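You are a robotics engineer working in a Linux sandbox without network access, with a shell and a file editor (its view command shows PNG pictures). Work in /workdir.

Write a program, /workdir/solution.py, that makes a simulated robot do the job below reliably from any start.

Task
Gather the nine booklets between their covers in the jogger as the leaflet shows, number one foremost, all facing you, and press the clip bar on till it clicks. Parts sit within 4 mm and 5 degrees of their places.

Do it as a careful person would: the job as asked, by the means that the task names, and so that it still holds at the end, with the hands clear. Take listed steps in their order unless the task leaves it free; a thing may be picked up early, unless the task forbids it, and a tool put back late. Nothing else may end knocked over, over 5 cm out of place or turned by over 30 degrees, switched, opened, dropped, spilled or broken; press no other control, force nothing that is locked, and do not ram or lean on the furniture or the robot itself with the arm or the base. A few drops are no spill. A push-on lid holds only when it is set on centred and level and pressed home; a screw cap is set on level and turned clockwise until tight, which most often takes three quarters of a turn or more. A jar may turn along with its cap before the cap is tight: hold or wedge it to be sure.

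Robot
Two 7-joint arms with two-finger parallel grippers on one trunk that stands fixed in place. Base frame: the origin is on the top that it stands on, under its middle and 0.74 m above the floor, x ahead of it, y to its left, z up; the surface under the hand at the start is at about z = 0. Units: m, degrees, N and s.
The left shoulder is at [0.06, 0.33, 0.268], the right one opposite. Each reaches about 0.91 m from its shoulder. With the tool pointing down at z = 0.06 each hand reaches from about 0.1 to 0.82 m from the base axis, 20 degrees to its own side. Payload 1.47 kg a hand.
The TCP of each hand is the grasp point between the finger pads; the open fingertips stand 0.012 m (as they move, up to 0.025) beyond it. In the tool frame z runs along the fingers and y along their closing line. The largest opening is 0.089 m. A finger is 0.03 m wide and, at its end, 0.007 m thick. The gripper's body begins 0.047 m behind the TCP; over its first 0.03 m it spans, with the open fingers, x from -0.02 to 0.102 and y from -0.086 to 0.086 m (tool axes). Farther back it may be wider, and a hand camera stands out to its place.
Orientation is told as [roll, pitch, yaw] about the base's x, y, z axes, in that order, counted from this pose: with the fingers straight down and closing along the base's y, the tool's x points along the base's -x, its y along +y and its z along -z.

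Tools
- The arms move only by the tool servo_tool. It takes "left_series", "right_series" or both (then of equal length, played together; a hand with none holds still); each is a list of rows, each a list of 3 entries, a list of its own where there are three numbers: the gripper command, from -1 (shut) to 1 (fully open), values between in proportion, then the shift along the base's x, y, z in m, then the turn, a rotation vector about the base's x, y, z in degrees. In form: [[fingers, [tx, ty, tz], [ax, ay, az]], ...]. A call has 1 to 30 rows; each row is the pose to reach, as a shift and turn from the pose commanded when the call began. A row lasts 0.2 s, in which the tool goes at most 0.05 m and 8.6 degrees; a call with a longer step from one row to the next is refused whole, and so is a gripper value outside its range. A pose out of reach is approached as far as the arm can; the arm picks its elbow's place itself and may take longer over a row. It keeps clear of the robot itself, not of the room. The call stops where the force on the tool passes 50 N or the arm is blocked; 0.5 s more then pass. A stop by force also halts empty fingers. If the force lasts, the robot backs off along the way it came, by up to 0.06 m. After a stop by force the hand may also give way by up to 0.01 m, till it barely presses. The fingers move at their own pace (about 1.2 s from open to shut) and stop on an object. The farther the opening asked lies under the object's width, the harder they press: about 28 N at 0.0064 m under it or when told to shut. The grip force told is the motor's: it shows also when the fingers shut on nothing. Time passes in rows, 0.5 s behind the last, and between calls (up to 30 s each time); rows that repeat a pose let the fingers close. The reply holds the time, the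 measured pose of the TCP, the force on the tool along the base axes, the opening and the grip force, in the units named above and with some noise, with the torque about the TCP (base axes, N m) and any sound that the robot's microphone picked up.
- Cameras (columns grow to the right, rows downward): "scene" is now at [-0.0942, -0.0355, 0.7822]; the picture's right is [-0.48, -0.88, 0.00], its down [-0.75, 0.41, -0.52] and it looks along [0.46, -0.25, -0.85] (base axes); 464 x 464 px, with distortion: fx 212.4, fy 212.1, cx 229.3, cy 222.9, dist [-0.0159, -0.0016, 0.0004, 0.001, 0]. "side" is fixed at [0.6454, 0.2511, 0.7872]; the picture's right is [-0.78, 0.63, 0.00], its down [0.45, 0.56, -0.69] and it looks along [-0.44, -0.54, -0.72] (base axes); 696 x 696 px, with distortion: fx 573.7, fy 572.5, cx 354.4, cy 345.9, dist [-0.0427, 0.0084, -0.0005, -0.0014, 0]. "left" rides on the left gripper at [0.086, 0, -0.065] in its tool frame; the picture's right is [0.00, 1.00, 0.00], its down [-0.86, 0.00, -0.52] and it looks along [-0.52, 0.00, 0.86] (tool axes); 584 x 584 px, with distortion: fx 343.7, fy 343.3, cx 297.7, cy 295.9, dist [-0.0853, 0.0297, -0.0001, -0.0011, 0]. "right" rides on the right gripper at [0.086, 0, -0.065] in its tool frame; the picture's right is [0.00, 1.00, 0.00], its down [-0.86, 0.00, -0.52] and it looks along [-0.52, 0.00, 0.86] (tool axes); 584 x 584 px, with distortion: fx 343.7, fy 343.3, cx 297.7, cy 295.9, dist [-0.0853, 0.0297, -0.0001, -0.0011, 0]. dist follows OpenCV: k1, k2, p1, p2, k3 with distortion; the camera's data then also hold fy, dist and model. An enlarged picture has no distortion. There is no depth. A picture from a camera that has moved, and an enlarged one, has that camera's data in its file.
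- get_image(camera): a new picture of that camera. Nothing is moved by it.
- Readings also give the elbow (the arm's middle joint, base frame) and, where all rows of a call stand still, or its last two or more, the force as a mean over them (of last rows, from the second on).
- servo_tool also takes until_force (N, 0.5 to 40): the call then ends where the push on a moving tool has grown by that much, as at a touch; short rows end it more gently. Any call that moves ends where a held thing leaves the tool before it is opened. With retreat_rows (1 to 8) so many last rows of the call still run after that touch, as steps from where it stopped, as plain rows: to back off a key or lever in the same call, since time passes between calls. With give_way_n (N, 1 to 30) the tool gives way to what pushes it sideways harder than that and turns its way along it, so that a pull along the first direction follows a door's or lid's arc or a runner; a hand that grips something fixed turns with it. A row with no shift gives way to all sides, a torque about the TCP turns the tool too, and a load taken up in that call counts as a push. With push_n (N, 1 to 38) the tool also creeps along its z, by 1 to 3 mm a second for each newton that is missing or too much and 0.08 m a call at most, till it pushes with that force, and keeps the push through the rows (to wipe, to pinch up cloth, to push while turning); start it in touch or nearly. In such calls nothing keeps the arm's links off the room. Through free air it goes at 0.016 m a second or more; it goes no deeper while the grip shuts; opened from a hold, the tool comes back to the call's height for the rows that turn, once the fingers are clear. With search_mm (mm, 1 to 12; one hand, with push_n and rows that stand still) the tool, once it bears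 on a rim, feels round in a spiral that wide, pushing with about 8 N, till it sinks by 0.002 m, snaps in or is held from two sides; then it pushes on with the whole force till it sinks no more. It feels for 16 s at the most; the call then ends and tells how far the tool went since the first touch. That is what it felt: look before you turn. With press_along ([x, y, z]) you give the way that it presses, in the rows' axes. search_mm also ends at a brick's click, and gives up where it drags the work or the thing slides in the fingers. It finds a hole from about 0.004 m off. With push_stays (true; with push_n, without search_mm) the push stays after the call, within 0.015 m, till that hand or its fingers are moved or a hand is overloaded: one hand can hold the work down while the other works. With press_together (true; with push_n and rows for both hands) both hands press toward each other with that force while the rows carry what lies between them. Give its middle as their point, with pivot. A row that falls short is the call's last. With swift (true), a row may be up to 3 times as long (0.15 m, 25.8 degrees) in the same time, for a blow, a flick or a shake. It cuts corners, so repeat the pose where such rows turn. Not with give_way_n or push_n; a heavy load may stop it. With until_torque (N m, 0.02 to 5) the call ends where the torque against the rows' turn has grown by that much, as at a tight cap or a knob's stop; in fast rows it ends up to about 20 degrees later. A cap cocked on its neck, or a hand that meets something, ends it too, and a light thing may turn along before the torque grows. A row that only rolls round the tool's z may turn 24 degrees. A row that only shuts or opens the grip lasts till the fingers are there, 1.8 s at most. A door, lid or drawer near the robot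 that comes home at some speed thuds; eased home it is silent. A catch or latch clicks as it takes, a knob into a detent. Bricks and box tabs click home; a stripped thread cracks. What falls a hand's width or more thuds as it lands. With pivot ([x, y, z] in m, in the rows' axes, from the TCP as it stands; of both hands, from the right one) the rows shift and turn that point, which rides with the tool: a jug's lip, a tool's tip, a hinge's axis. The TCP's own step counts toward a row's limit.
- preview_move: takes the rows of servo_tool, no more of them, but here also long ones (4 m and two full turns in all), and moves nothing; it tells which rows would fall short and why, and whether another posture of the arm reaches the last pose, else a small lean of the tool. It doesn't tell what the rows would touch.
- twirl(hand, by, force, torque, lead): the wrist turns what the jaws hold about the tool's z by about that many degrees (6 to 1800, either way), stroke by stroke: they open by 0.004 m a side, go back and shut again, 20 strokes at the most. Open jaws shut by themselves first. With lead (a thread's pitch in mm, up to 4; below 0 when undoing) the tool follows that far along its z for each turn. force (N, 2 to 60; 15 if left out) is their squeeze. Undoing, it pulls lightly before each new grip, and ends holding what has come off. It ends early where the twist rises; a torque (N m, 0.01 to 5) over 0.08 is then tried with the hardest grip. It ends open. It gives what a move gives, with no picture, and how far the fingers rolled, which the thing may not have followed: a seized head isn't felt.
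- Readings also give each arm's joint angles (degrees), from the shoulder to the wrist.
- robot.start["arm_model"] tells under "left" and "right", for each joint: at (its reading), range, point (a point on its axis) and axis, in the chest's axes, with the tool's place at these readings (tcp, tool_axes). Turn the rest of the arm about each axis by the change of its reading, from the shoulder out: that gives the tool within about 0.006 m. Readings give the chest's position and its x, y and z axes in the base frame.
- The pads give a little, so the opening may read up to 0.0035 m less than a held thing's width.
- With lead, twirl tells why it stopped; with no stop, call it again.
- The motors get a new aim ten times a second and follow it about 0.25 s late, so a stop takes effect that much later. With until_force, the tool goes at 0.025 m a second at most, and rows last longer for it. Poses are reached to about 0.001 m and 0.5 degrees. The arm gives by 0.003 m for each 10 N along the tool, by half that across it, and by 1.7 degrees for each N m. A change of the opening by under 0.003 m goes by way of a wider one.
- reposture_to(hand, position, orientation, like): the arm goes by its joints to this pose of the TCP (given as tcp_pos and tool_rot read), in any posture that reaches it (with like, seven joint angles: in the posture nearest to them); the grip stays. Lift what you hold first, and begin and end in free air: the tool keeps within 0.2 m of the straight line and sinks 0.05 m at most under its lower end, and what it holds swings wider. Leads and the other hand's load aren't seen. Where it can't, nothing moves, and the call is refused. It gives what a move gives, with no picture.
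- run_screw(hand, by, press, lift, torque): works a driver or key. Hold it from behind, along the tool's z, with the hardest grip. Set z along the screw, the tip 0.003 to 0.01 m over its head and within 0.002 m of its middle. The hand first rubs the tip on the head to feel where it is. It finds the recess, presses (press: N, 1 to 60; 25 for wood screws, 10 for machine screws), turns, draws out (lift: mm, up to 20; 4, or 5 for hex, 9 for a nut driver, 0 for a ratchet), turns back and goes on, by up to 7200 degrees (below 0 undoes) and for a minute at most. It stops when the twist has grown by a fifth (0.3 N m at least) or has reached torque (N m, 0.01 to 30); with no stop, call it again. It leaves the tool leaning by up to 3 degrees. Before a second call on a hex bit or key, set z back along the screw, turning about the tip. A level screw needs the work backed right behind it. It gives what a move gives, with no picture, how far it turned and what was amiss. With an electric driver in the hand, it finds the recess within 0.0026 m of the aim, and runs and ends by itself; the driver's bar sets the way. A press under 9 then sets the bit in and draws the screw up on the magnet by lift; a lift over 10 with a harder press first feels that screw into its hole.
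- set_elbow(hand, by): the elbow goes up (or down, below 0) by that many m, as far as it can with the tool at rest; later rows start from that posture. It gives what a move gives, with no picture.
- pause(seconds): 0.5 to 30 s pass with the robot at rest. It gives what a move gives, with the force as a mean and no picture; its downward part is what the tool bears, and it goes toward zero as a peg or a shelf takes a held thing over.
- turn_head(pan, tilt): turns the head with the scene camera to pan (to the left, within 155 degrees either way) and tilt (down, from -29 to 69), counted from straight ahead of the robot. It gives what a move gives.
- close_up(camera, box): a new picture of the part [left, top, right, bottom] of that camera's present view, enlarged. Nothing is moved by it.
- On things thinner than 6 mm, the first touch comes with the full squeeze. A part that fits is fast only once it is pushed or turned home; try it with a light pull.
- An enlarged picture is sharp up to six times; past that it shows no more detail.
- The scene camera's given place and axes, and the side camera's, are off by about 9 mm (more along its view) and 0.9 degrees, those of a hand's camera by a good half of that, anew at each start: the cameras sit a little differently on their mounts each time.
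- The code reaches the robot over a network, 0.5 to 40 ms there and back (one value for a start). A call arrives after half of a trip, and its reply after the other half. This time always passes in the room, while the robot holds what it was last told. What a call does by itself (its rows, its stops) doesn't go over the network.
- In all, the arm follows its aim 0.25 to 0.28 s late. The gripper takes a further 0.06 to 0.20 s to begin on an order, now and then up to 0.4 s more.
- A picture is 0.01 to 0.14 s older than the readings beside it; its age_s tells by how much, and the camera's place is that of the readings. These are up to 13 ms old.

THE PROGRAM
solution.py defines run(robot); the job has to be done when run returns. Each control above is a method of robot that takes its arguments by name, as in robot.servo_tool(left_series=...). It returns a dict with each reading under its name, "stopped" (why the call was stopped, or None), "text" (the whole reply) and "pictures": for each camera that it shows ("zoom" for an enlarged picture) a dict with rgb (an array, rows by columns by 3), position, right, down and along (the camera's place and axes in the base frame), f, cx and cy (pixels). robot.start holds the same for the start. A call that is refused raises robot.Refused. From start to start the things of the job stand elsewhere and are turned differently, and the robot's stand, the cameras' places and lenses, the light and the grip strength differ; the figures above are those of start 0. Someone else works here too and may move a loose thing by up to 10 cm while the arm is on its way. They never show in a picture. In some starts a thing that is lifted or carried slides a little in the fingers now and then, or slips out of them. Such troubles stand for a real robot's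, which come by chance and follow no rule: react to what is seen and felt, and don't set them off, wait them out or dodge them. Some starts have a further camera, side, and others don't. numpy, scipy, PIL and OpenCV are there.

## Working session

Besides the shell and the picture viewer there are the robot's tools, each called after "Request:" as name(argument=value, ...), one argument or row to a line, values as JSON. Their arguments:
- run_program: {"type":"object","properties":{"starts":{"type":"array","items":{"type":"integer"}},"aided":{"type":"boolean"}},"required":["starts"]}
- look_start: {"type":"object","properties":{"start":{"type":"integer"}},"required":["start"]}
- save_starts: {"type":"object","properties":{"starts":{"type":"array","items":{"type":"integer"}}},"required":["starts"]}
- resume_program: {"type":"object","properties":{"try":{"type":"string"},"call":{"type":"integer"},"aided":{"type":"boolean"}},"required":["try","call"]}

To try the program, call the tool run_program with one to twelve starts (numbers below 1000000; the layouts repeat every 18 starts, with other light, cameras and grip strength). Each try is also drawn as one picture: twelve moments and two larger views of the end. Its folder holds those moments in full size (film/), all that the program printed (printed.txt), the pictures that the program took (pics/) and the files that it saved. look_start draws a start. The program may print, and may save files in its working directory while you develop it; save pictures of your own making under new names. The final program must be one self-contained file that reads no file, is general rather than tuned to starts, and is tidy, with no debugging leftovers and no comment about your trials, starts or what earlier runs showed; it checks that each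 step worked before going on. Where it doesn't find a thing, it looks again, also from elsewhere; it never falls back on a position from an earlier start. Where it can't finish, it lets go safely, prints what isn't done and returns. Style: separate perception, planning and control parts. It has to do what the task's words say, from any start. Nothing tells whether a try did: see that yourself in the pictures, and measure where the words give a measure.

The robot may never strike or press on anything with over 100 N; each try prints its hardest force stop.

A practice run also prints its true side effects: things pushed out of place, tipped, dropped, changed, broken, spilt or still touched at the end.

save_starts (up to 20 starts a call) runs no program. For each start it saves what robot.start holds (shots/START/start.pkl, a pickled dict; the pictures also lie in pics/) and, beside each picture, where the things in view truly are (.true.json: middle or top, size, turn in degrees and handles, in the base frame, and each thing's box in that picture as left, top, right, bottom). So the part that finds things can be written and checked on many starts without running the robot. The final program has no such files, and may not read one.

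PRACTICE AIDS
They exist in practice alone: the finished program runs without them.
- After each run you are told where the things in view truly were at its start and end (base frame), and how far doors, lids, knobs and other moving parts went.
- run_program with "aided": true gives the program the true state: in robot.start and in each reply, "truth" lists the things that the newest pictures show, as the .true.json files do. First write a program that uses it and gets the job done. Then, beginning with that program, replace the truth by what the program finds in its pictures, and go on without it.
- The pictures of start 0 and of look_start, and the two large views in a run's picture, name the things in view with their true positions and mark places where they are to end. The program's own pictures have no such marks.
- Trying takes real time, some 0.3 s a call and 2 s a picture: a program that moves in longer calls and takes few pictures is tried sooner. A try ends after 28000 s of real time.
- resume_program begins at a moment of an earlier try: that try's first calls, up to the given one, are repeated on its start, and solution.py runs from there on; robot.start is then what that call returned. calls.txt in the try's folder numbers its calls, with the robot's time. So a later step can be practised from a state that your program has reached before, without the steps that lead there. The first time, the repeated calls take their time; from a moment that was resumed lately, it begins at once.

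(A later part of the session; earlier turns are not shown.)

View /workdir/v/scenes.png

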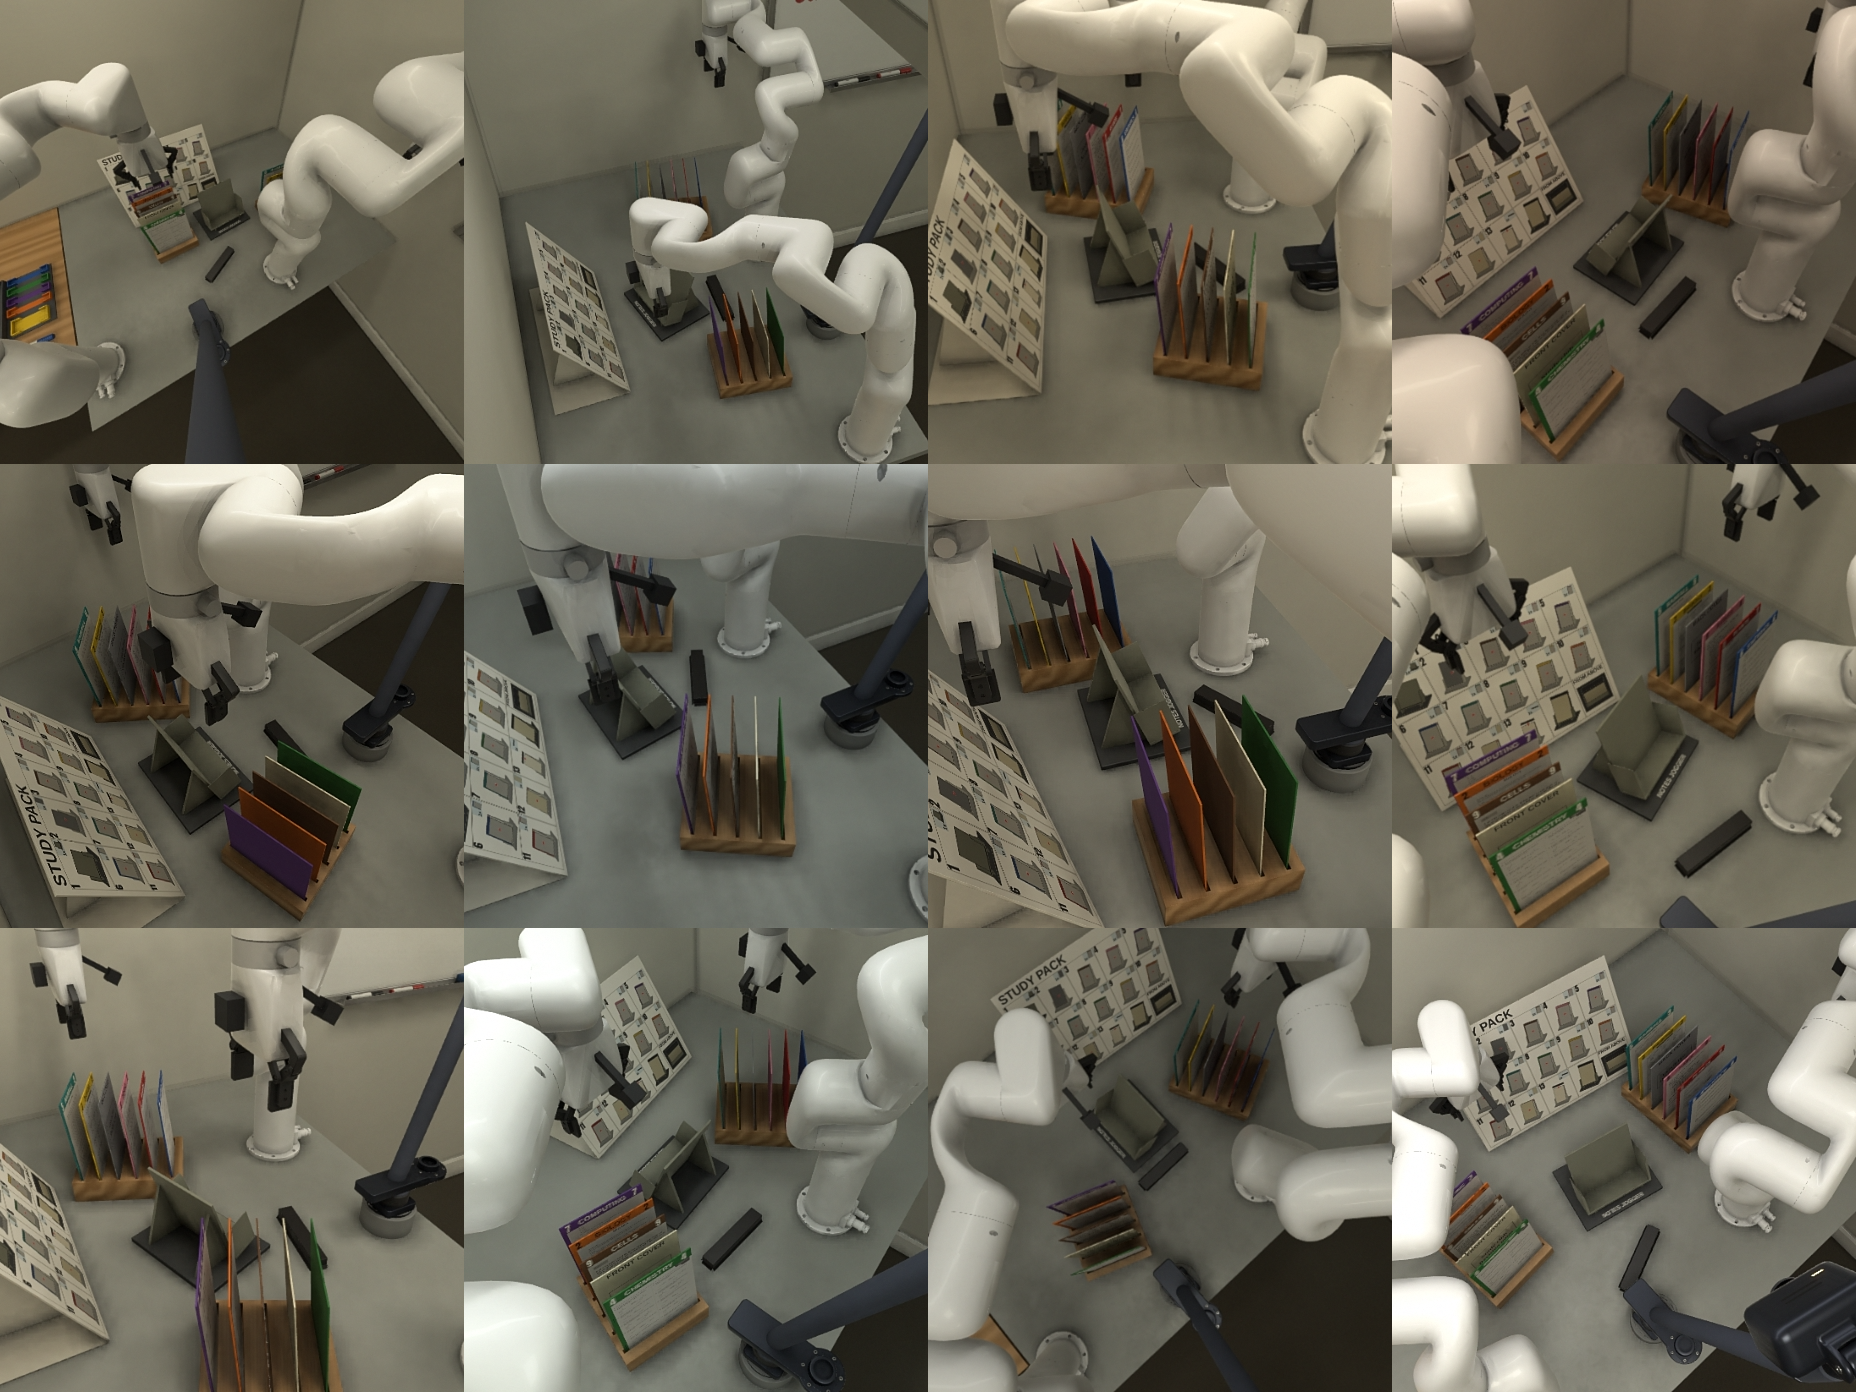

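```bash
cd /workdir; cat > /tmp/a.py <<'E'
import pickle,json,glob
import numpy as np
for i in range(18):
    s=pickle.load(open(f'shots/{i}/start.pkl','rb'))
    T={}
    for f in glob.glob(f'shots/{i}/pics/*.true.json'):
        for t in json.load(open(f))['things']: T[t['name']]=t
    print('==',i,s['left_tcp_pos'],s['left_tool_rot'],s['right_tcp_pos'],s['right_tool_rot'],s['chest position'],s.get('head pan, tilt'),[(c,p['rgb'].shape[0],p['f']) for c,p in s['pictures'].items()], s['pictures']['scene']['position'])
    print('   ',s['arm_model']['left']['point'][0],s['arm_model']['right']['point'][0], s['left_joint angles'], s['right_joint angles'])
    for n in ['paper jogger','clip bar','short slotted stand','long slotted stand','leaflet']:
        t=T.get(n)
        if t: print('   ',n,t['centre'],t['size'],t['yaw'],t['tilt'])
    print('   ',[(n.split()[0],t['yaw']) for n,t in sorted(T.items(),key=lambda a:(a[1]['centre'][1]>-.25,a[1]['centre'][0])) if 'booklet' in n or 'cover' in n], [n for n in T if not('booklet' in n or 'cover' in n) and n not in ['paper jogger','clip bar','short slotted stand','long slotted stand','leaflet']])
E
python3 /tmp/a.py
```

```text
== 0 [0.3892, -0.0443, 0.3332] [0.0, 0.0, 0.0] [0.0682, -0.7305, 0.3514] [0.0, 0.0, 0.0] [0.0, 0.0001, 0.2679] [-28.4, 58.7] [('scene', 464, 212.4), ('right', 584, 343.7), ('left', 584, 343.7), ('side', 696, 573.7)] [-0.0942 -0.0355  0.7822]
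    [0.06, 0.33, 0.0] [0.06, -0.33, 0.0] [44.1, 3.8, 4.7, 95.1, -0.3, 81.0, -131.1] [-79.2, -15.2, -8.2, 112.2, -2.1, 82.8, 93.2]
    paper jogger [0.378, -0.243, 0.082] [0.2, 0.162, 0.163] -86.0 0
    clip bar [0.182, -0.136, 0.011] [0.159, 0.036, 0.022] -63.0 0
    short slotted stand [0.387, -0.016, 0.024] [0.166, 0.184, 0.048] -89.0 0
    long slotted stand [0.239, -0.479, 0.024] [0.166, 0.22, 0.048] -92.0 0
    leaflet [0.6, -0.102, 0.133] [0.42, 0.193, 0.265] -89.0 0
    [('statistics', -92.0), ('plants', -92.0), ('tissues', -92.0), ('back', -92.0), ('banking', -92.0), ('rainfall', -92.0), ('chemistry', -89.0), ('front', -89.0), ('cells', -89.0), ('biology', -89.0), ('computing', -89.0)] []
== 1 [0.4625, -0.0192, 0.2872] [0.0, 0.0, 0.0] [0.0688, -0.7305, 0.3763] [0.0, 0.0, 0.0] [-0.0001, 0.0, 0.268] None [('scene', 464, 627.1), ('right', 584, 343.7), ('left', 584, 343.7), ('side', 696, 661.0)] [0.6453 0.856  1.4024]
    [0.06, 0.33, 0.0] [0.06, -0.33, 0.0] [34.3, 10.8, 7.5, 94.0, -1.4, 75.3, -138.0] [-79.3, -14.5, -8.0, 107.6, -2.0, 86.8, 93.1]
    paper jogger [0.392, -0.206, 0.082] [0.2, 0.162, 0.163] 107.0 0
    clip bar [0.242, -0.175, 0.011] [0.159, 0.036, 0.022] -90.0 0
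    short slotted stand [0.247, 0.052, 0.024] [0.166, 0.184, 0.048] -98.0 0
    leaflet [0.655, -0.175, 0.133] [0.42, 0.193, 0.265] -89.0 0
    [('statistics', -103.0), ('plants', -103.0), ('tissues', -103.0), ('back', -103.0), ('banking', -103.0), ('rainfall', -103.0), ('chemistry', -98.0), ('front', -98.0), ('cells', -98.0), ('biology', -98.0), ('computing', -98.0)] []
== 2 [0.4983, 0.0217, 0.3534] [0.0, 0.0, 0.0] [0.3344, -0.32, 0.348] [0.0, 0.0, 0.0] [-0.0, 0.0001, 0.2679] None [('scene', 464, 627.1), ('right', 584, 343.7), ('left', 584, 343.7), ('side', 696, 614.0)] [0.4034 0.8612 0.8845]
    [0.06, 0.33, 0.0] [0.06, -0.33, 0.0] [16.4, 13.1, 22.3, 81.1, -4.9, 86.8, -141.5] [64.4, -55.2, -34.6, 129.0, -28.3, 99.6, -142.3]
    paper jogger [0.367, -0.122, 0.082] [0.2, 0.162, 0.163] -84.0 0
    clip bar [0.19, -0.088, 0.011] [0.159, 0.036, 0.022] -57.0 0
    short slotted stand [0.231, 0.112, 0.024] [0.166, 0.184, 0.048] -107.0 0
    long slotted stand [0.411, -0.371, 0.024] [0.166, 0.22, 0.048] -108.0 0
    leaflet [0.632, -0.022, 0.133] [0.42, 0.193, 0.265] -90.0 0
    [('statistics', -108.0), ('plants', -108.0), ('tissues', -108.0), ('back', -108.0), ('banking', -108.0), ('rainfall', -108.0), ('chemistry', -107.0), ('front', -107.0), ('cells', -107.0), ('biology', -107.0), ('computing', -107.0)] []
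== 3 [0.4627, -0.0079, 0.3711] [0.0, 0.0, 0.0] [0.1864, -0.71, 0.2947] [0.0, 0.0, 0.0] [-0.0, -0.0001, 0.2679] None [('scene', 464, 461.5), ('right', 584, 343.7), ('left', 584, 343.7), ('side', 696, 655.9)] [-0.0148  0.2709  0.8344]
    [0.06, 0.33, 0.0] [0.06, -0.33, 0.0] [33.1, 10.8, 8.1, 80.3, -1.5, 89.1, -139.0] [-70.3, -15.2, -1.2, 121.7, -0.3, 73.5, 108.7]
    paper jogger [0.337, -0.242, 0.082] [0.2, 0.162, 0.163] 92.0 0
    clip bar [0.197, -0.184, 0.011] [0.159, 0.036, 0.022] -93.0 0
    short slotted stand [0.266, 0.078, 0.024] [0.166, 0.184, 0.048] -92.0 0
    long slotted stand [0.332, -0.505, 0.024] [0.166, 0.22, 0.048] -77.0 0
    leaflet [0.628, -0.097, 0.133] [0.42, 0.193, 0.265] -92.0 0
    [('statistics', -77.0), ('plants', -77.0), ('tissues', -77.0), ('back', -77.0), ('banking', -77.0), ('rainfall', -77.0), ('chemistry', -92.0), ('front', -92.0), ('cells', -92.0), ('biology', -92.0), ('computing', -92.0)] []
== 4 [0.3842, -0.076, 0.3728] [0.0, 0.0, 0.0] [0.1861, -0.7102, 0.2914] [0.0, 0.0, 0.0] [0.0001, -0.0003, 0.2679] None [('scene', 464, 442.3), ('right', 584, 343.7), ('left', 584, 343.7), ('side', 696, 710.0)] [0.6035 0.2745 0.8005]
    [0.06, 0.33, 0.0] [0.06, -0.33, 0.0] [43.6, 9.5, 8.9, 81.7, -1.5, 88.9, -127.6] [-70.5, -15.1, -1.0, 122.2, -0.3, 73.0, 108.6]
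    paper jogger [0.339, -0.173, 0.082] [0.2, 0.162, 0.163] -93.0 0
    clip bar [0.142, -0.095, 0.011] [0.159, 0.036, 0.022] -99.0 0
    short slotted stand [0.302, 0.061, 0.024] [0.166, 0.184, 0.048] -77.0 0
    long slotted stand [0.291, -0.443, 0.024] [0.166, 0.22, 0.048] -126.0 0
    leaflet [0.572, -0.209, 0.133] [0.42, 0.193, 0.265] -95.0 0
    [('statistics', -126.0), ('plants', -126.0), ('tissues', -126.0), ('back', -126.0), ('banking', -126.0), ('rainfall', -126.0), ('chemistry', -77.0), ('front', -77.0), ('cells', -77.0), ('biology', -77.0), ('computing', -77.0)] []
== 5 [0.4627, -0.0181, 0.3613] [0.0, 0.0, 0.0] [0.1862, -0.7101, 0.3435] [0.0, 0.0, 0.0] [-0.0, -0.0002, 0.268] None [('scene', 464, 463.9), ('right', 584, 343.7), ('left', 584, 343.7), ('side', 696, 618.4)] [0.5231 0.4136 0.7565]
    [0.06, 0.33, 0.0] [0.06, -0.33, 0.0] [34.0, 11.8, 8.0, 80.6, -1.6, 87.7, -138.0] [-69.4, -15.1, -1.9, 113.7, -0.5, 81.4, 108.8]
    paper jogger [0.376, -0.237, 0.082] [0.2, 0.162, 0.163] -80.0 0
    clip bar [0.213, -0.261, 0.011] [0.159, 0.036, 0.022] -112.0 0
    short slotted stand [0.288, 0.057, 0.024] [0.166, 0.184, 0.048] -119.0 0
    long slotted stand [0.296, -0.491, 0.024] [0.166, 0.22, 0.048] -114.0 0
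    leaflet [0.668, -0.168, 0.133] [0.42, 0.193, 0.265] -95.0 0
    [('statistics', -114.0), ('plants', -114.0), ('tissues', -114.0), ('back', -114.0), ('banking', -114.0), ('rainfall', -114.0), ('chemistry', -119.0), ('front', -119.0), ('cells', -119.0), ('biology', -119.0), ('computing', -119.0)] []
== 6 [0.4903, -0.0282, 0.2981] [0.0, 0.0, 0.1] [0.343, -0.4855, 0.351] [0.0, 0.0, 0.0] [0.0001, -0.0001, 0.2681] None [('scene', 464, 553.7), ('right', 584, 343.7), ('left', 584, 343.7), ('side', 696, 888.8)] [0.442  0.4848 0.6621]
    [0.06, 0.33, 0.0] [0.06, -0.33, 0.0] [28.4, 16.8, 13.8, 84.6, -4.0, 79.1, -137.6] [-56.7, -32.5, 19.9, 124.3, 10.6, 86.7, 139.7]
    paper jogger [0.277, -0.202, 0.082] [0.2, 0.162, 0.163] -90.0 0
    clip bar [0.106, -0.164, 0.011] [0.159, 0.036, 0.022] -58.0 0
    short slotted stand [0.244, 0.089, 0.024] [0.166, 0.184, 0.048] -91.0 0
    long slotted stand [0.346, -0.417, 0.024] [0.166, 0.22, 0.048] -88.0 0
    leaflet [0.546, -0.026, 0.133] [0.42, 0.193, 0.265] -78.0 0
    [('statistics', -88.0), ('plants', -88.0), ('tissues', -88.0), ('back', -88.0), ('banking', -88.0), ('rainfall', -88.0), ('chemistry', -91.0), ('front', -91.0), ('cells', -91.0), ('biology', -91.0), ('computing', -91.0)] []
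== 7 [0.4626, -0.0082, 0.3387] [0.0, 0.0, 0.0] [0.38, -0.5159, 0.3607] [0.0, 0.0, 0.1] [0.0, 0.0001, 0.2681] None [('scene', 464, 503.4), ('right', 584, 343.7), ('left', 584, 343.7), ('side', 696, 630.0)] [-0.0562  0.2099  0.8462]
    [0.06, 0.33, 0.0] [0.06, -0.33, 0.0] [29.5, 9.9, 11.9, 87.0, -2.0, 83.4, -138.5] [-58.0, -22.6, 21.8, 115.6, 8.3, 85.6, 141.6]
    paper jogger [0.318, -0.188, 0.082] [0.2, 0.162, 0.163] -75.0 0
    clip bar [0.109, -0.162, 0.011] [0.159, 0.036, 0.022] -97.0 0
    short slotted stand [0.299, 0.073, 0.024] [0.166, 0.184, 0.048] -98.0 0
    long slotted stand [0.343, -0.433, 0.024] [0.166, 0.22, 0.048] -83.0 0
    leaflet [0.57, -0.069, 0.133] [0.42, 0.193, 0.265] -95.0 0
    [('statistics', -83.0), ('plants', -83.0), ('tissues', -83.0), ('back', -83.0), ('banking', -83.0), ('rainfall', -83.0), ('chemistry', -98.0), ('front', -98.0), ('cells', -98.0), ('biology', -98.0), ('computing', -98.0)] []
== 8 [0.3179, 0.0404, 0.3791] [0.0, 0.0, 0.0] [0.4572, -0.4614, 0.322] [0.0, -0.1, 0.1] [0.0, -0.0, 0.268] None [('scene', 464, 517.0), ('right', 584, 343.7), ('left', 584, 343.7), ('side', 696, 580.6)] [0.623  0.5598 0.6679]
    [0.06, 0.33, 0.0] [0.06, -0.33, 0.0] [34.1, -17.1, 11.6, 109.2, 3.4, 87.6, -134.9] [-67.6, -17.0, 42.6, 113.9, 11.6, 78.9, 151.4]
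    paper jogger [0.35, -0.097, 0.082] [0.2, 0.162, 0.163] -69.0 0
    clip bar [0.177, -0.028, 0.011] [0.159, 0.036, 0.022] -98.0 0
    short slotted stand [0.367, 0.175, 0.024] [0.166, 0.184, 0.048] -116.0 0
    long slotted stand [0.396, -0.362, 0.024] [0.166, 0.22, 0.048] -112.0 0
    leaflet [0.654, -0.173, 0.133] [0.42, 0.193, 0.265] -89.0 0
    [('statistics', -112.0), ('plants', -112.0), ('tissues', -112.0), ('back', -112.0), ('banking', -112.0), ('rainfall', -112.0), ('chemistry', -116.0), ('front', -116.0), ('cells', -116.0), ('biology', -116.0), ('computing', -116.0)] []
== 9 [0.3881, -0.0532, 0.3312] [0.0, 0.0, 0.0] [0.3859, -0.5412, 0.28] [0.0, 0.0, 0.0] [0.0, -0.0002, 0.268] None [('scene', 464, 467.1), ('right', 584, 343.7), ('left', 584, 343.7), ('side', 696, 593.1)] [-0.0439  0.2439  0.8373]
    [0.06, 0.33, 0.0] [0.06, -0.33, 0.0] [45.3, 5.0, 4.4, 94.0, -0.4, 80.9, -130.3] [-57.1, -18.6, 21.1, 125.9, 7.0, 71.7, 140.9]
    paper jogger [0.364, -0.194, 0.082] [0.2, 0.162, 0.163] 92.0 0
    clip bar [0.177, -0.151, 0.011] [0.159, 0.036, 0.022] -96.0 0
    short slotted stand [0.236, 0.055, 0.024] [0.166, 0.184, 0.048] -107.0 0
    long slotted stand [0.31, -0.466, 0.024] [0.166, 0.22, 0.048] -56.0 0
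    leaflet [0.661, -0.333, 0.133] [0.42, 0.193, 0.265] -83.0 0
    [('statistics', -56.0), ('plants', -56.0), ('tissues', -56.0), ('back', -56.0), ('banking', -56.0), ('rainfall', -56.0), ('chemistry', -107.0), ('front', -107.0), ('cells', -107.0), ('biology', -107.0), ('computing', -107.0)] []
== 10 [0.4537, -0.0908, 0.2752] [0.0, 0.0, 0.0] [0.3829, -0.5139, 0.2971] [0.0, 0.0, 0.0] [0.0, 0.0001, 0.2679] None [('scene', 464, 394.6), ('right', 584, 343.7), ('left', 584, 343.7), ('side', 696, 825.4)] [ 0.1614 -0.0628  1.0214]
    [0.06, 0.33, 0.0] [0.06, -0.33, 0.0] [36.7, 20.3, 12.8, 83.4, -4.5, 76.8, -130.3] [-63.5, -24.1, 28.1, 126.0, 11.5, 75.8, 139.7]
    paper jogger [0.385, -0.176, 0.082] [0.2, 0.162, 0.163] -179.0 0
    clip bar [0.246, -0.167, 0.011] [0.159, 0.036, 0.022] -88.0 0
    short slotted stand [0.215, 0.049, 0.024] [0.166, 0.184, 0.048] -110.0 0
    long slotted stand [0.328, -0.437, 0.024] [0.166, 0.22, 0.048] -64.0 0
    leaflet [0.665, -0.311, 0.133] [0.42, 0.193, 0.265] -94.0 0
    [('statistics', -64.0), ('plants', -64.0), ('tissues', -64.0), ('back', -64.0), ('banking', -64.0), ('rainfall', -64.0), ('chemistry', -110.0), ('front', -110.0), ('cells', -110.0), ('biology', -110.0), ('computing', -110.0)] []
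== 11 [0.5179, 0.0055, 0.283] [0.0, 0.0, 0.1] [0.161, -0.6059, 0.3798] [0.0, 0.0, 0.0] [-0.0001, 0.0, 0.2682] None [('scene', 464, 627.1), ('right', 584, 343.7), ('left', 584, 343.7), ('side', 696, 633.6)] [-0.0521  0.1596  1.3707]
    [0.06, 0.33, 0.0] [0.06, -0.33, 0.0] [15.4, 17.9, 24.1, 86.7, -7.4, 76.9, -139.8] [-78.5, -34.7, 5.7, 122.8, 3.2, 91.8, 106.2]
    paper jogger [0.298, -0.131, 0.082] [0.2, 0.162, 0.163] -101.0 0
    clip bar [0.115, -0.065, 0.011] [0.159, 0.036, 0.022] -66.0 0
    short slotted stand [0.333, 0.158, 0.024] [0.166, 0.184, 0.048] -83.0 0
    leaflet [0.598, -0.192, 0.133] [0.42, 0.193, 0.265] -98.0 0
    [('statistics', -86.0), ('plants', -86.0), ('tissues', -86.0), ('back', -86.0), ('banking', -86.0), ('rainfall', -86.0), ('chemistry', -83.0), ('front', -83.0), ('cells', -83.0), ('biology', -83.0), ('computing', -83.0)] []
== 12 [0.3891, -0.0439, 0.3322] [0.0, 0.0, 0.1] [0.3619, -0.5285, 0.3214] [0.0, 0.0, 0.0] [-0.0001, -0.0001, 0.2681] [-20.0, 58.3] [('scene', 464, 210.5), ('right', 584, 343.7), ('left', 584, 343.7), ('side', 696, 601.8)] [-0.0892 -0.0258  0.7827]
    [0.06, 0.33, 0.0] [0.06, -0.33, 0.0] [44.1, 3.8, 4.7, 95.4, -0.3, 80.8, -131.1] [-53.9, -24.1, 16.6, 123.9, 6.8, 79.3, 140.0]
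    paper jogger [0.35, -0.224, 0.082] [0.2, 0.162, 0.163] -78.0 0
    clip bar [0.199, -0.22, 0.011] [0.159, 0.036, 0.022] -84.0 0
    short slotted stand [0.255, 0.06, 0.024] [0.166, 0.184, 0.048] -62.0 0
    long slotted stand [0.36, -0.465, 0.024] [0.166, 0.22, 0.048] -91.0 0
    leaflet [0.618, -0.299, 0.133] [0.42, 0.193, 0.265] -82.0 0
    [('statistics', -91.0), ('plants', -91.0), ('tissues', -91.0), ('back', -91.0), ('banking', -91.0), ('rainfall', -91.0), ('chemistry', -62.0), ('front', -62.0), ('cells', -62.0), ('biology', -62.0), ('computing', -62.0)] []
== 13 [0.4624, -0.0135, 0.3637] [0.0, 0.0, 0.0] [0.3859, -0.5114, 0.2903] [0.0, 0.0, 0.0] [-0.0001, 0.0, 0.2682] None [('scene', 464, 560.9), ('right', 584, 343.7), ('left', 584, 343.7), ('side', 696, 624.4)] [-0.0677  0.1014  0.8731]
    [0.06, 0.33, 0.0] [0.06, -0.33, 0.0] [35.2, 11.2, 6.1, 80.9, -1.2, 88.0, -138.7] [-62.6, -23.7, 28.1, 126.8, 11.3, 74.6, 140.5]
    paper jogger [0.353, -0.2, 0.082] [0.2, 0.162, 0.163] -77.0 0
    clip bar [0.199, -0.22, 0.011] [0.159, 0.036, 0.022] -89.0 0
    short slotted stand [0.317, 0.029, 0.024] [0.166, 0.184, 0.048] -97.0 0
    long slotted stand [0.303, -0.449, 0.024] [0.166, 0.22, 0.048] -79.0 0
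    leaflet [0.657, -0.152, 0.133] [0.42, 0.193, 0.265] -85.0 0
    [('statistics', -79.0), ('plants', -79.0), ('tissues', -79.0), ('back', -79.0), ('banking', -79.0), ('rainfall', -79.0), ('chemistry', -97.0), ('front', -97.0), ('cells', -97.0), ('biology', -97.0), ('computing', -97.0)] []
== 14 [0.482, 0.4117, 0.3092] [0.0, 0.0, 0.0] [0.4624, -0.0199, 0.3211] [0.0, 0.0, 0.0] [-0.0, 0.0001, 0.2679] None [('scene', 464, 597.0), ('right', 584, 343.7), ('left', 584, 343.7), ('side', 696, 555.2)] [0.3927 0.8638 0.6792]
    [0.06, 0.33, 0.0] [0.06, -0.33, 0.0] [-46.9, -11.6, 32.6, 113.9, 6.4, 76.0, 163.6] [25.1, 5.8, 13.4, 94.9, -1.4, 79.5, -141.4]
    paper jogger [0.316, 0.162, 0.082] [0.2, 0.162, 0.163] -79.0 0
    clip bar [0.158, 0.121, 0.011] [0.159, 0.036, 0.022] -92.0 0
    short slotted stand [0.293, 0.435, 0.024] [0.166, 0.184, 0.048] -113.0 0
    long slotted stand [0.353, -0.134, 0.024] [0.166, 0.22, 0.048] -121.0 0
    leaflet [0.619, 0.091, 0.133] [0.42, 0.193, 0.265] -87.0 0
    [('chemistry', -113.0), ('front', -113.0), ('statistics', -121.0), ('cells', -113.0), ('plants', -121.0), ('biology', -113.0), ('tissues', -121.0), ('computing', -113.0), ('back', -121.0), ('banking', -121.0), ('rainfall', -121.0)] []
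== 15 [0.454, -0.0897, 0.2829] [0.0, 0.0, 0.0] [0.1862, -0.7102, 0.2781] [0.0, 0.0, 0.0] [0.0001, 0.0, 0.2682] None [('scene', 464, 487.1), ('right', 584, 343.7), ('left', 584, 343.7), ('side', 696, 845.2)] [0.5636 0.4548 0.6501]
    [0.06, 0.33, 0.0] [0.06, -0.33, 0.0] [42.9, 19.8, 5.0, 82.4, -1.7, 77.9, -132.1] [-67.3, -14.9, -3.9, 124.1, -1.0, 70.7, 109.3]
    paper jogger [0.354, -0.207, 0.082] [0.2, 0.162, 0.163] 80.0 0
    clip bar [0.202, -0.216, 0.011] [0.159, 0.036, 0.022] -81.0 0
    short slotted stand [0.347, 0.072, 0.024] [0.166, 0.184, 0.048] -62.0 0
    long slotted stand [0.283, -0.479, 0.024] [0.166, 0.22, 0.048] -122.0 0
    leaflet [0.619, -0.285, 0.133] [0.42, 0.193, 0.265] -89.0 0
    [('statistics', -122.0), ('plants', -122.0), ('tissues', -122.0), ('back', -122.0), ('banking', -122.0), ('rainfall', -122.0), ('chemistry', -62.0), ('front', -62.0), ('cells', -62.0), ('biology', -62.0), ('computing', -62.0)] []
== 16 [0.3888, -0.046, 0.3262] [0.0, 0.0, 0.1] [0.3553, -0.5333, 0.3213] [0.0, 0.0, 0.0] [-0.0001, -0.0, 0.268] None [('scene', 464, 536.2), ('right', 584, 343.7), ('left', 584, 343.7), ('side', 696, 647.9)] [0.4222 0.5017 0.6282]
    [0.06, 0.33, 0.0] [0.06, -0.33, 0.0] [41.0, 4.1, 8.2, 96.0, -0.6, 79.9, -130.7] [-55.0, -24.7, 16.4, 124.4, 6.9, 79.5, 138.7]
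    paper jogger [0.391, -0.217, 0.082] [0.2, 0.162, 0.163] -162.0 0
    clip bar [0.206, -0.229, 0.011] [0.159, 0.036, 0.022] -109.0 0
    short slotted stand [0.391, 0.062, 0.024] [0.166, 0.184, 0.048] -74.0 0
    long slotted stand [0.257, -0.475, 0.024] [0.166, 0.22, 0.048] -54.0 0
    leaflet [0.629, -0.324, 0.133] [0.42, 0.193, 0.265] -89.0 0
    [('statistics', -54.0), ('plants', -54.0), ('tissues', -54.0), ('back', -54.0), ('banking', -54.0), ('rainfall', -54.0), ('chemistry', -74.0), ('front', -74.0), ('cells', -74.0), ('biology', -74.0), ('computing', -74.0)] []
== 17 [0.3904, -0.0317, 0.3171] [0.0, 0.0, 0.0] [0.3681, -0.5243, 0.3447] [0.0, 0.0, 0.0] [0.0, 0.0001, 0.2681] [-15.5, 60.3] [('scene', 464, 234.3), ('right', 584, 343.7), ('left', 584, 343.7), ('side', 696, 888.8)] [-0.09   -0.0194  0.7801]
    [0.06, 0.33, 0.0] [0.06, -0.33, 0.0] [44.2, 2.0, 3.5, 99.9, -0.1, 78.1, -132.3] [-47.3, -22.6, 12.1, 119.5, 4.7, 82.7, 143.2]
    paper jogger [0.348, -0.177, 0.082] [0.2, 0.162, 0.163] 82.0 0
    clip bar [0.113, -0.129, 0.011] [0.159, 0.036, 0.022] -60.0 0
    short slotted stand [0.285, 0.102, 0.024] [0.166, 0.184, 0.048] -65.0 0
    long slotted stand [0.323, -0.417, 0.024] [0.166, 0.22, 0.048] -107.0 0
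    leaflet [0.624, -0.252, 0.133] [0.42, 0.193, 0.265] -90.0 0
    [('statistics', -107.0), ('plants', -107.0), ('tissues', -107.0), ('back', -107.0), ('banking', -107.0), ('rainfall', -107.0), ('chemistry', -65.0), ('front', -65.0), ('cells', -65.0), ('biology', -65.0), ('computing', -65.0)] []
```

```bash
cd /workdir; cat > /tmp/b.py <<'E'
import cv2,numpy as np
ims=[cv2.resize(cv2.imread(f'shots/{i}/pics/000_side.png'),(620,620),interpolation=cv2.INTER_AREA) for i in [1,3,6,10,14,16]]
cv2.imwrite('v/sides.png',np.vstack([np.hstack(ims[i*3:i*3+3]) for i in range(2)]))
E
python3 /tmp/b.py; python3 -c "import mujoco; print(mujoco.__version__)"; python3 -c "
import importlib.metadata as m
print([d.name for d in m.distributions()])"
```

```text
3.10.0
['opencv-python-headless', 'PyOpenGL', 'scipy', 'pillow', 'fsspec', 'numpy', 'absl-py', 'glfw', 'mujoco', 'etils', 'typing_extensions', 'importlib_resources', 'zipp']
```

View /workdir/v/sides.png

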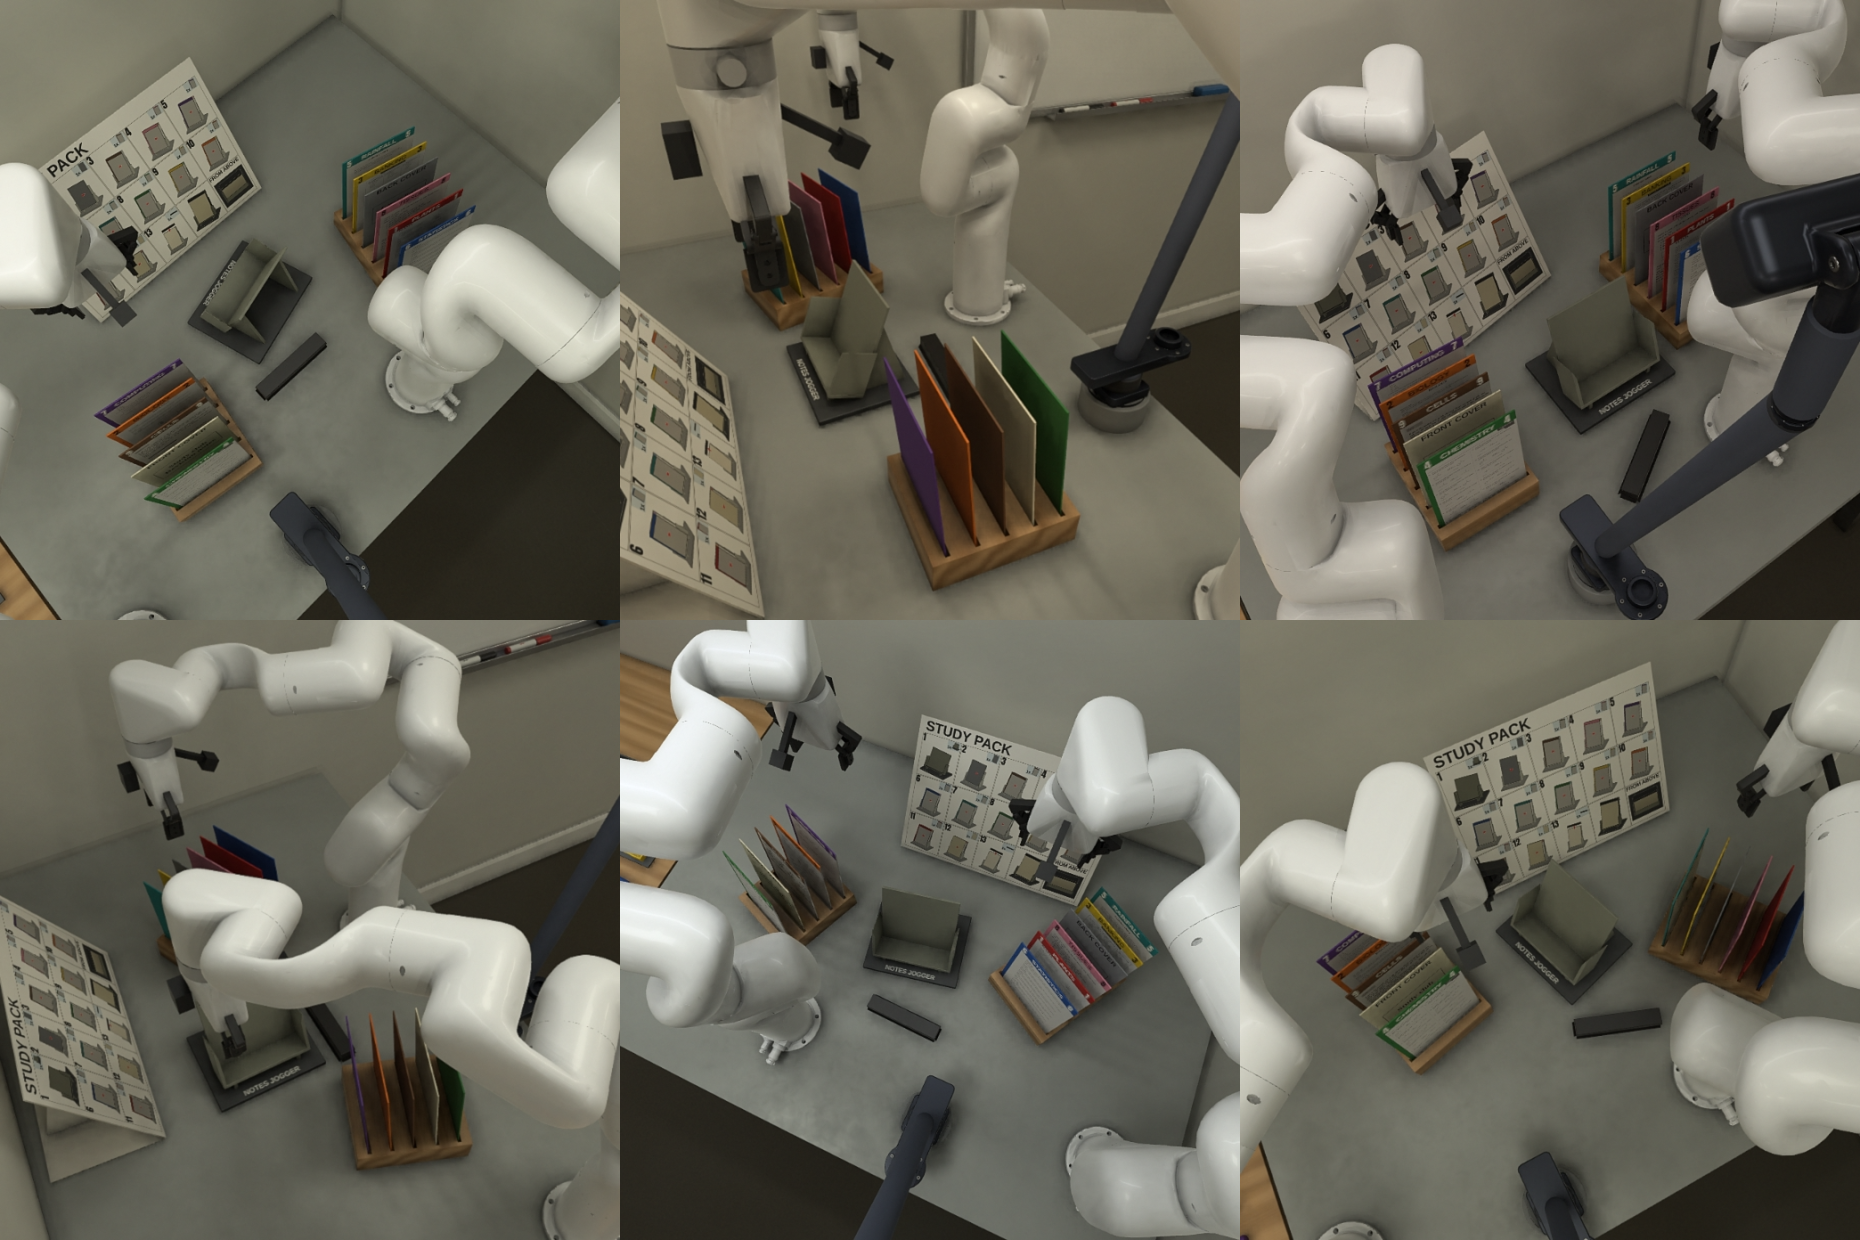

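Request:
look_start(
  start=7,
)

```text
clock: 0.0
left_tcp_pos: [0.4626, -0.0082, 0.3387]
left_tool_rot: [0.0, 0.0, 0.0]
left_force: [-0.4, 0.2, -0.9]
left_torque: [0.04, 0.01, 0.01]
left_width: 0.0889
left_finger_force: 0.1
left_joint angles: [29.5, 9.9, 11.9, 87.0, -2.0, 83.4, -138.5]
left_elbow: [0.1414, 0.267, 0.5496]
right_tcp_pos: [0.38, -0.5159, 0.3607]
right_tool_rot: [0.0, 0.0, 0.1]
right_force: [0.2, -0.7, 0.0]
right_torque: [-0.02, -0.04, -0.03]
right_width: 0.0886
right_finger_force: 0.1
right_joint angles: [-58.0, -22.6, 21.8, 115.6, 8.3, 85.6, 141.6]
right_elbow: [0.0421, -0.2616, 0.5565]
chest position: [0.0, 0.0001, 0.2681]
chest axes: [[1.0, 0.0004, 0.0], [-0.0004, 1.0, 0.0], [0.0, 0.0, 1.0]]
pictures: runs/002_start7/pics/000_scene.png, runs/002_start7/pics/000_right.png, runs/002_start7/pics/000_left.png, runs/002_start7/pics/000_side.png
```

```bash
cd /workdir; mkdir -p dev; cat > dev/lib0.py <<'E'
import numpy as np, cv2, pickle
from scipy.spatial.transform import Rotation as Rot
R0=np.diag([-1.,1,-1])
def ori(r=0,p=0,y=0): return Rot.from_euler('xyz',[r,p,y],degrees=True).as_matrix()@R0
class Arm:
    def __init__(s,robot,hand):
        s.r=robot;s.h=hand;s.last=robot.start
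        s.p=np.array(robot.start[hand+'_tcp_pos'],float);s.R=ori(*robot.start[hand+'_tool_rot']);s.g=min(1,robot.start[hand+'_width']/0.089*2-1)
        if robot.start[hand+'_finger_force']>5: s.g=-1
    def go(s,p=None,R=None,g=None,v=0.04,w=8,hold=0,**kw):
        p=s.p if p is None else np.array(p,float);R=s.R if R is None else R
        if g is not None: s.g=g
        d=p-s.p;rv=Rot.from_matrix(R@s.R.T).as_rotvec(degrees=True)
        n=max(1,int(np.ceil(max(np.linalg.norm(d)/v,np.linalg.norm(rv)/w))))
        if n>30-hold:
            s.go(s.p+d/2,Rot.from_rotvec(rv/2,degrees=True).as_matrix()@s.R,g,v,w,**kw)
            if s.last['stopped']: return s.last
            return s.go(p,R,g,v,w,hold,**kw)
        rows=[[float(s.g),(d*(i+1)/n).tolist(),(rv*(i+1)/n).tolist()] for i in range(n)]
        rows+=rows[-1:]*hold
        o=s.r.servo_tool(**{s.h+'_series':rows},**kw);s.last=o
        s.p=p;s.R=R
        if o['stopped']:
            s.p=np.array(o[s.h+'_tcp_pos']);s.R=ori(*o[s.h+'_tool_rot'])
        return o
    def show(s,tag=''):
        o=s.last
        print(tag,o['clock'],o['stopped'],*[o[s.h+'_'+k] for k in ('tcp_pos','tool_rot','force','torque','width','finger_force','joint angles')])
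def save(name,o):
    pickle.dump(o,open(name+'.pkl','wb'))
E
cat dev/lib0.py > solution.py; cat >> solution.py <<'E'
def run(robot):
    L=Arm(robot,'left');Rr=Arm(robot,'right')
    o=L.go([0.36,-0.05,0.36],ori(0,-28,-5)); print(o['text']); print(o.keys(), o['pictures'].keys())
    o=robot.get_image(camera='left'); print(o['text']); print(o.get('truth')); save('leaf',o)
    for i,b in enumerate([[100,150,300,350],[290,150,490,350],[100,280,300,480],[290,280,490,480]]):
        o=robot.close_up(camera='left',box=b); save('z%d'%i,o)
    print(o['text'],{k:(v if k!='rgb' else v.shape) for k,v in o['pictures']['zoom'].items()})
    L.go([0.2,-0.16,0.33],ori(0,0,0)); L.show()
    o=robot.get_image(camera='left');save('a',o)
    L.go([0.19,-0.2,0.17],ori(0,0,10)); L.show()
    o=robot.get_image(camera='left');save('b',o)
    L.go([0.12,-0.12,0.15],ori(0,0,-97)); L.show()
    o=robot.get_image(camera='left');save('c',o)
    L.go([0.12,-0.08,0.06],ori(0,0,-97)); L.show()
    o=robot.get_image(camera='left');save('d',o)
E
```

```text
(no output)
```

Request:
run_program(
  starts=[7],
  aided=true,
)

```text
start 7: the program ran to its end; ended at 7 s after 14 calls; force stops 0; side effects: none; picture: runs/003_start7/film.png
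truly, at the start (base frame, m): paper jogger middle [0.318, -0.188, 0.082], turned -75.0 degrees; back cover middle [0.37, -0.43, 0.113], turned -83.0 degrees; cells booklet middle [0.307, 0.072, 0.113], turned -98.0 degrees; tissues booklet middle [0.333, -0.434, 0.113], turned -83.0 degrees; computing booklet middle [0.378, 0.062, 0.113], turned -98.0 degrees; statistics booklet middle [0.262, -0.443, 0.113], turned -83.0 degrees; rainfall booklet middle [0.441, -0.421, 0.113], turned -83.0 degrees; chemistry booklet middle [0.236, 0.083, 0.113], turned -98.0 degrees; banking booklet middle [0.405, -0.425, 0.113], turned -83.0 degrees; biology booklet middle [0.343, 0.067, 0.113], turned -98.0 degrees; plants booklet middle [0.298, -0.439, 0.113], turned -83.0 degrees; front cover middle [0.272, 0.077, 0.113], turned -98.0 degrees; clip bar middle [0.109, -0.162, 0.011], turned -97.0 degrees; leaflet middle [0.57, -0.069, 0.133], turned -95.0 degrees; long slotted stand middle [0.343, -0.433, 0.024], turned -83.0 degrees; short slotted stand middle [0.299, 0.073, 0.024], turned -98.0 degrees
truly, at the end (base frame, m): paper jogger middle [0.318, -0.188, 0.082], turned -75.0 degrees; back cover middle [0.37, -0.43, 0.113], turned -83.0 degrees; cells booklet middle [0.307, 0.072, 0.113], turned -98.0 degrees; tissues booklet middle [0.333, -0.434, 0.113], turned -83.0 degrees; computing booklet middle [0.378, 0.062, 0.113], turned -98.0 degrees; statistics booklet middle [0.262, -0.443, 0.113], turned -83.0 degrees; rainfall booklet middle [0.441, -0.421, 0.113], turned -83.0 degrees; chemistry booklet middle [0.236, 0.083, 0.113], turned -98.0 degrees; banking booklet middle [0.405, -0.425, 0.113], turned -83.0 degrees; biology booklet middle [0.343, 0.067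, 0.113], turned -98.0 degrees; plants booklet middle [0.298, -0.439, 0.113], turned -83.0 degrees; front cover middle [0.272, 0.077, 0.113], turned -98.0 degrees; clip bar middle [0.109, -0.162, 0.011], turned -97.0 degrees; long slotted stand middle [0.343, -0.433, 0.024], turned -83.0 degrees; short slotted stand middle [0.299, 0.073, 0.024], turned -98.0 degrees; leaflet middle [0.57, -0.069, 0.133], turned -95.0 degrees
: 'statistics booklet', 'centre': [0.262, -0.443, 0.113], 'size': [0.148, 0.002, 0.21], 'yaw': -83.0, 'tilt': 5, 'foot_top_z': [0.008, 0.217]}, {'name': 'rainfall booklet', 'centre': [0.441, -0.421, 0.113], 'size': [0.148, 0.002, 0.21], 'yaw': -83.0, 'tilt': 5, 'foot_top_z': [0.008, 0.217]}, {'name': 'chemistry booklet', 'centre': [0.236, 0.083, 0.113], 'size': [0.148, 0.002, 0.21], 'yaw': -98.0, 'tilt': 5, 'foot_top_z': [0.008, 0.217]}, {'name': 'banking booklet', 'centre': [0.405, -0.425, 0.113], 'size': [0.148, 0.002, 0.21], 'yaw': -83.0, 'tilt': 5, 'foot_top_z': [0.008, 0.217]}, {'name': 'biology booklet', 'centre': [0.343, 0.067, 0.113], 'size': [0.148, 0.002, 0.21], 'yaw': -98.0, 'tilt': 5, 'foot_top_z': [0.008, 0.217]}, {'name': 'plants booklet', 'centre': [0.298, -0.439, 0.113], 'size': [0.148, 0.002, 0.21], 'yaw': -83.0, 'tilt': 5, 'foot_top_z': [0.008, 0.217]}, {'name': 'front cover', 'centre': [0.272, 0.077, 0.113], 'size': [0.148, 0.002, 0.21], 'yaw': -98.0, 'tilt': 6, 'foot_top_z': [0.008, 0.217]}, {'name': 'clip bar', 'centre': [0.109, -0.162, 0.011], 'size': [0.159, 0.036, 0.022], 'yaw': -97.0, 'tilt': 0, 'foot_top_z': [0.0, 0.022]}, {'name': 'leaflet', 'centre': [0.57, -0.069, 0.133], 'size': [0.42, 0.193, 0.265], 'yaw': -95.0, 'tilt': 0, 'foot_top_z': [0.0, 0.265]}, {'name': 'long slotted stand', 'centre': [0.343, -0.433, 0.024], 'size':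 [0.166, 0.22, 0.048], 'yaw': -83.0, 'tilt': 0, 'foot_top_z': [0.0, 0.048]}, {'name': 'short slotted stand', 'centre': [0.299, 0.073, 0.024], 'size': [0.166, 0.184, 0.048], 'yaw': -98.0, 'tilt': 0, 'foot_top_z': [0.0, 0.048]}]
2.79 times; it has an f, cx and cy of its own {'position': array([ 0.2536, -0.041 ,  0.376 ]), 'right': array([ 8.650e-02,  9.963e-01, -4.000e-04]), 'down': array([ 0.5112, -0.0441,  0.8583]), 'along': array([ 0.8551, -0.0745, -0.5132]), 'f': 958.9, 'cx': 21.5, 'cy': 45.5, 'age_s': 0.031, 'rgb': (584, 584, 3)}
 3.8 None [0.1985, -0.1599, 0.3314] [0.1, 0.0, 0.1] [-0.3, 0.9, -0.4] [0.01, 0.01, 0.01] 0.0889 0.2 [45.1, 7.1, 31.5, 92.6, -3.8, 81.5, -102.9]
 5.5 None [0.1943, -0.1712, 0.2822] [0.1, -0.1, 2.8] [-0.6, -0.3, -0.9] [0.02, 0.03, -0.02] 0.0889 0.0 [45.9, 9.3, 31.7, 98.3, -5.1, 73.9, -98.5]
 6.5 None [0.1877, -0.1636, 0.2801] [0.0, -0.1, -8.8] [0.6, 0.8, 0.2] [0.01, -0.01, -0.02] 0.0889 0.0 [44.8, 7.2, 32.8, 101.0, -4.2, 72.9, -110.3]
 7.2 None [0.1882, -0.1575, 0.2671] [0.0, -0.1, -8.7] [-0.4, 0.8, -0.2] [0.01, -0.01, 0.02] 0.0889 0.1 [44.3, 6.2, 32.6, 104.2, -3.6, 70.5, -110.8]
```

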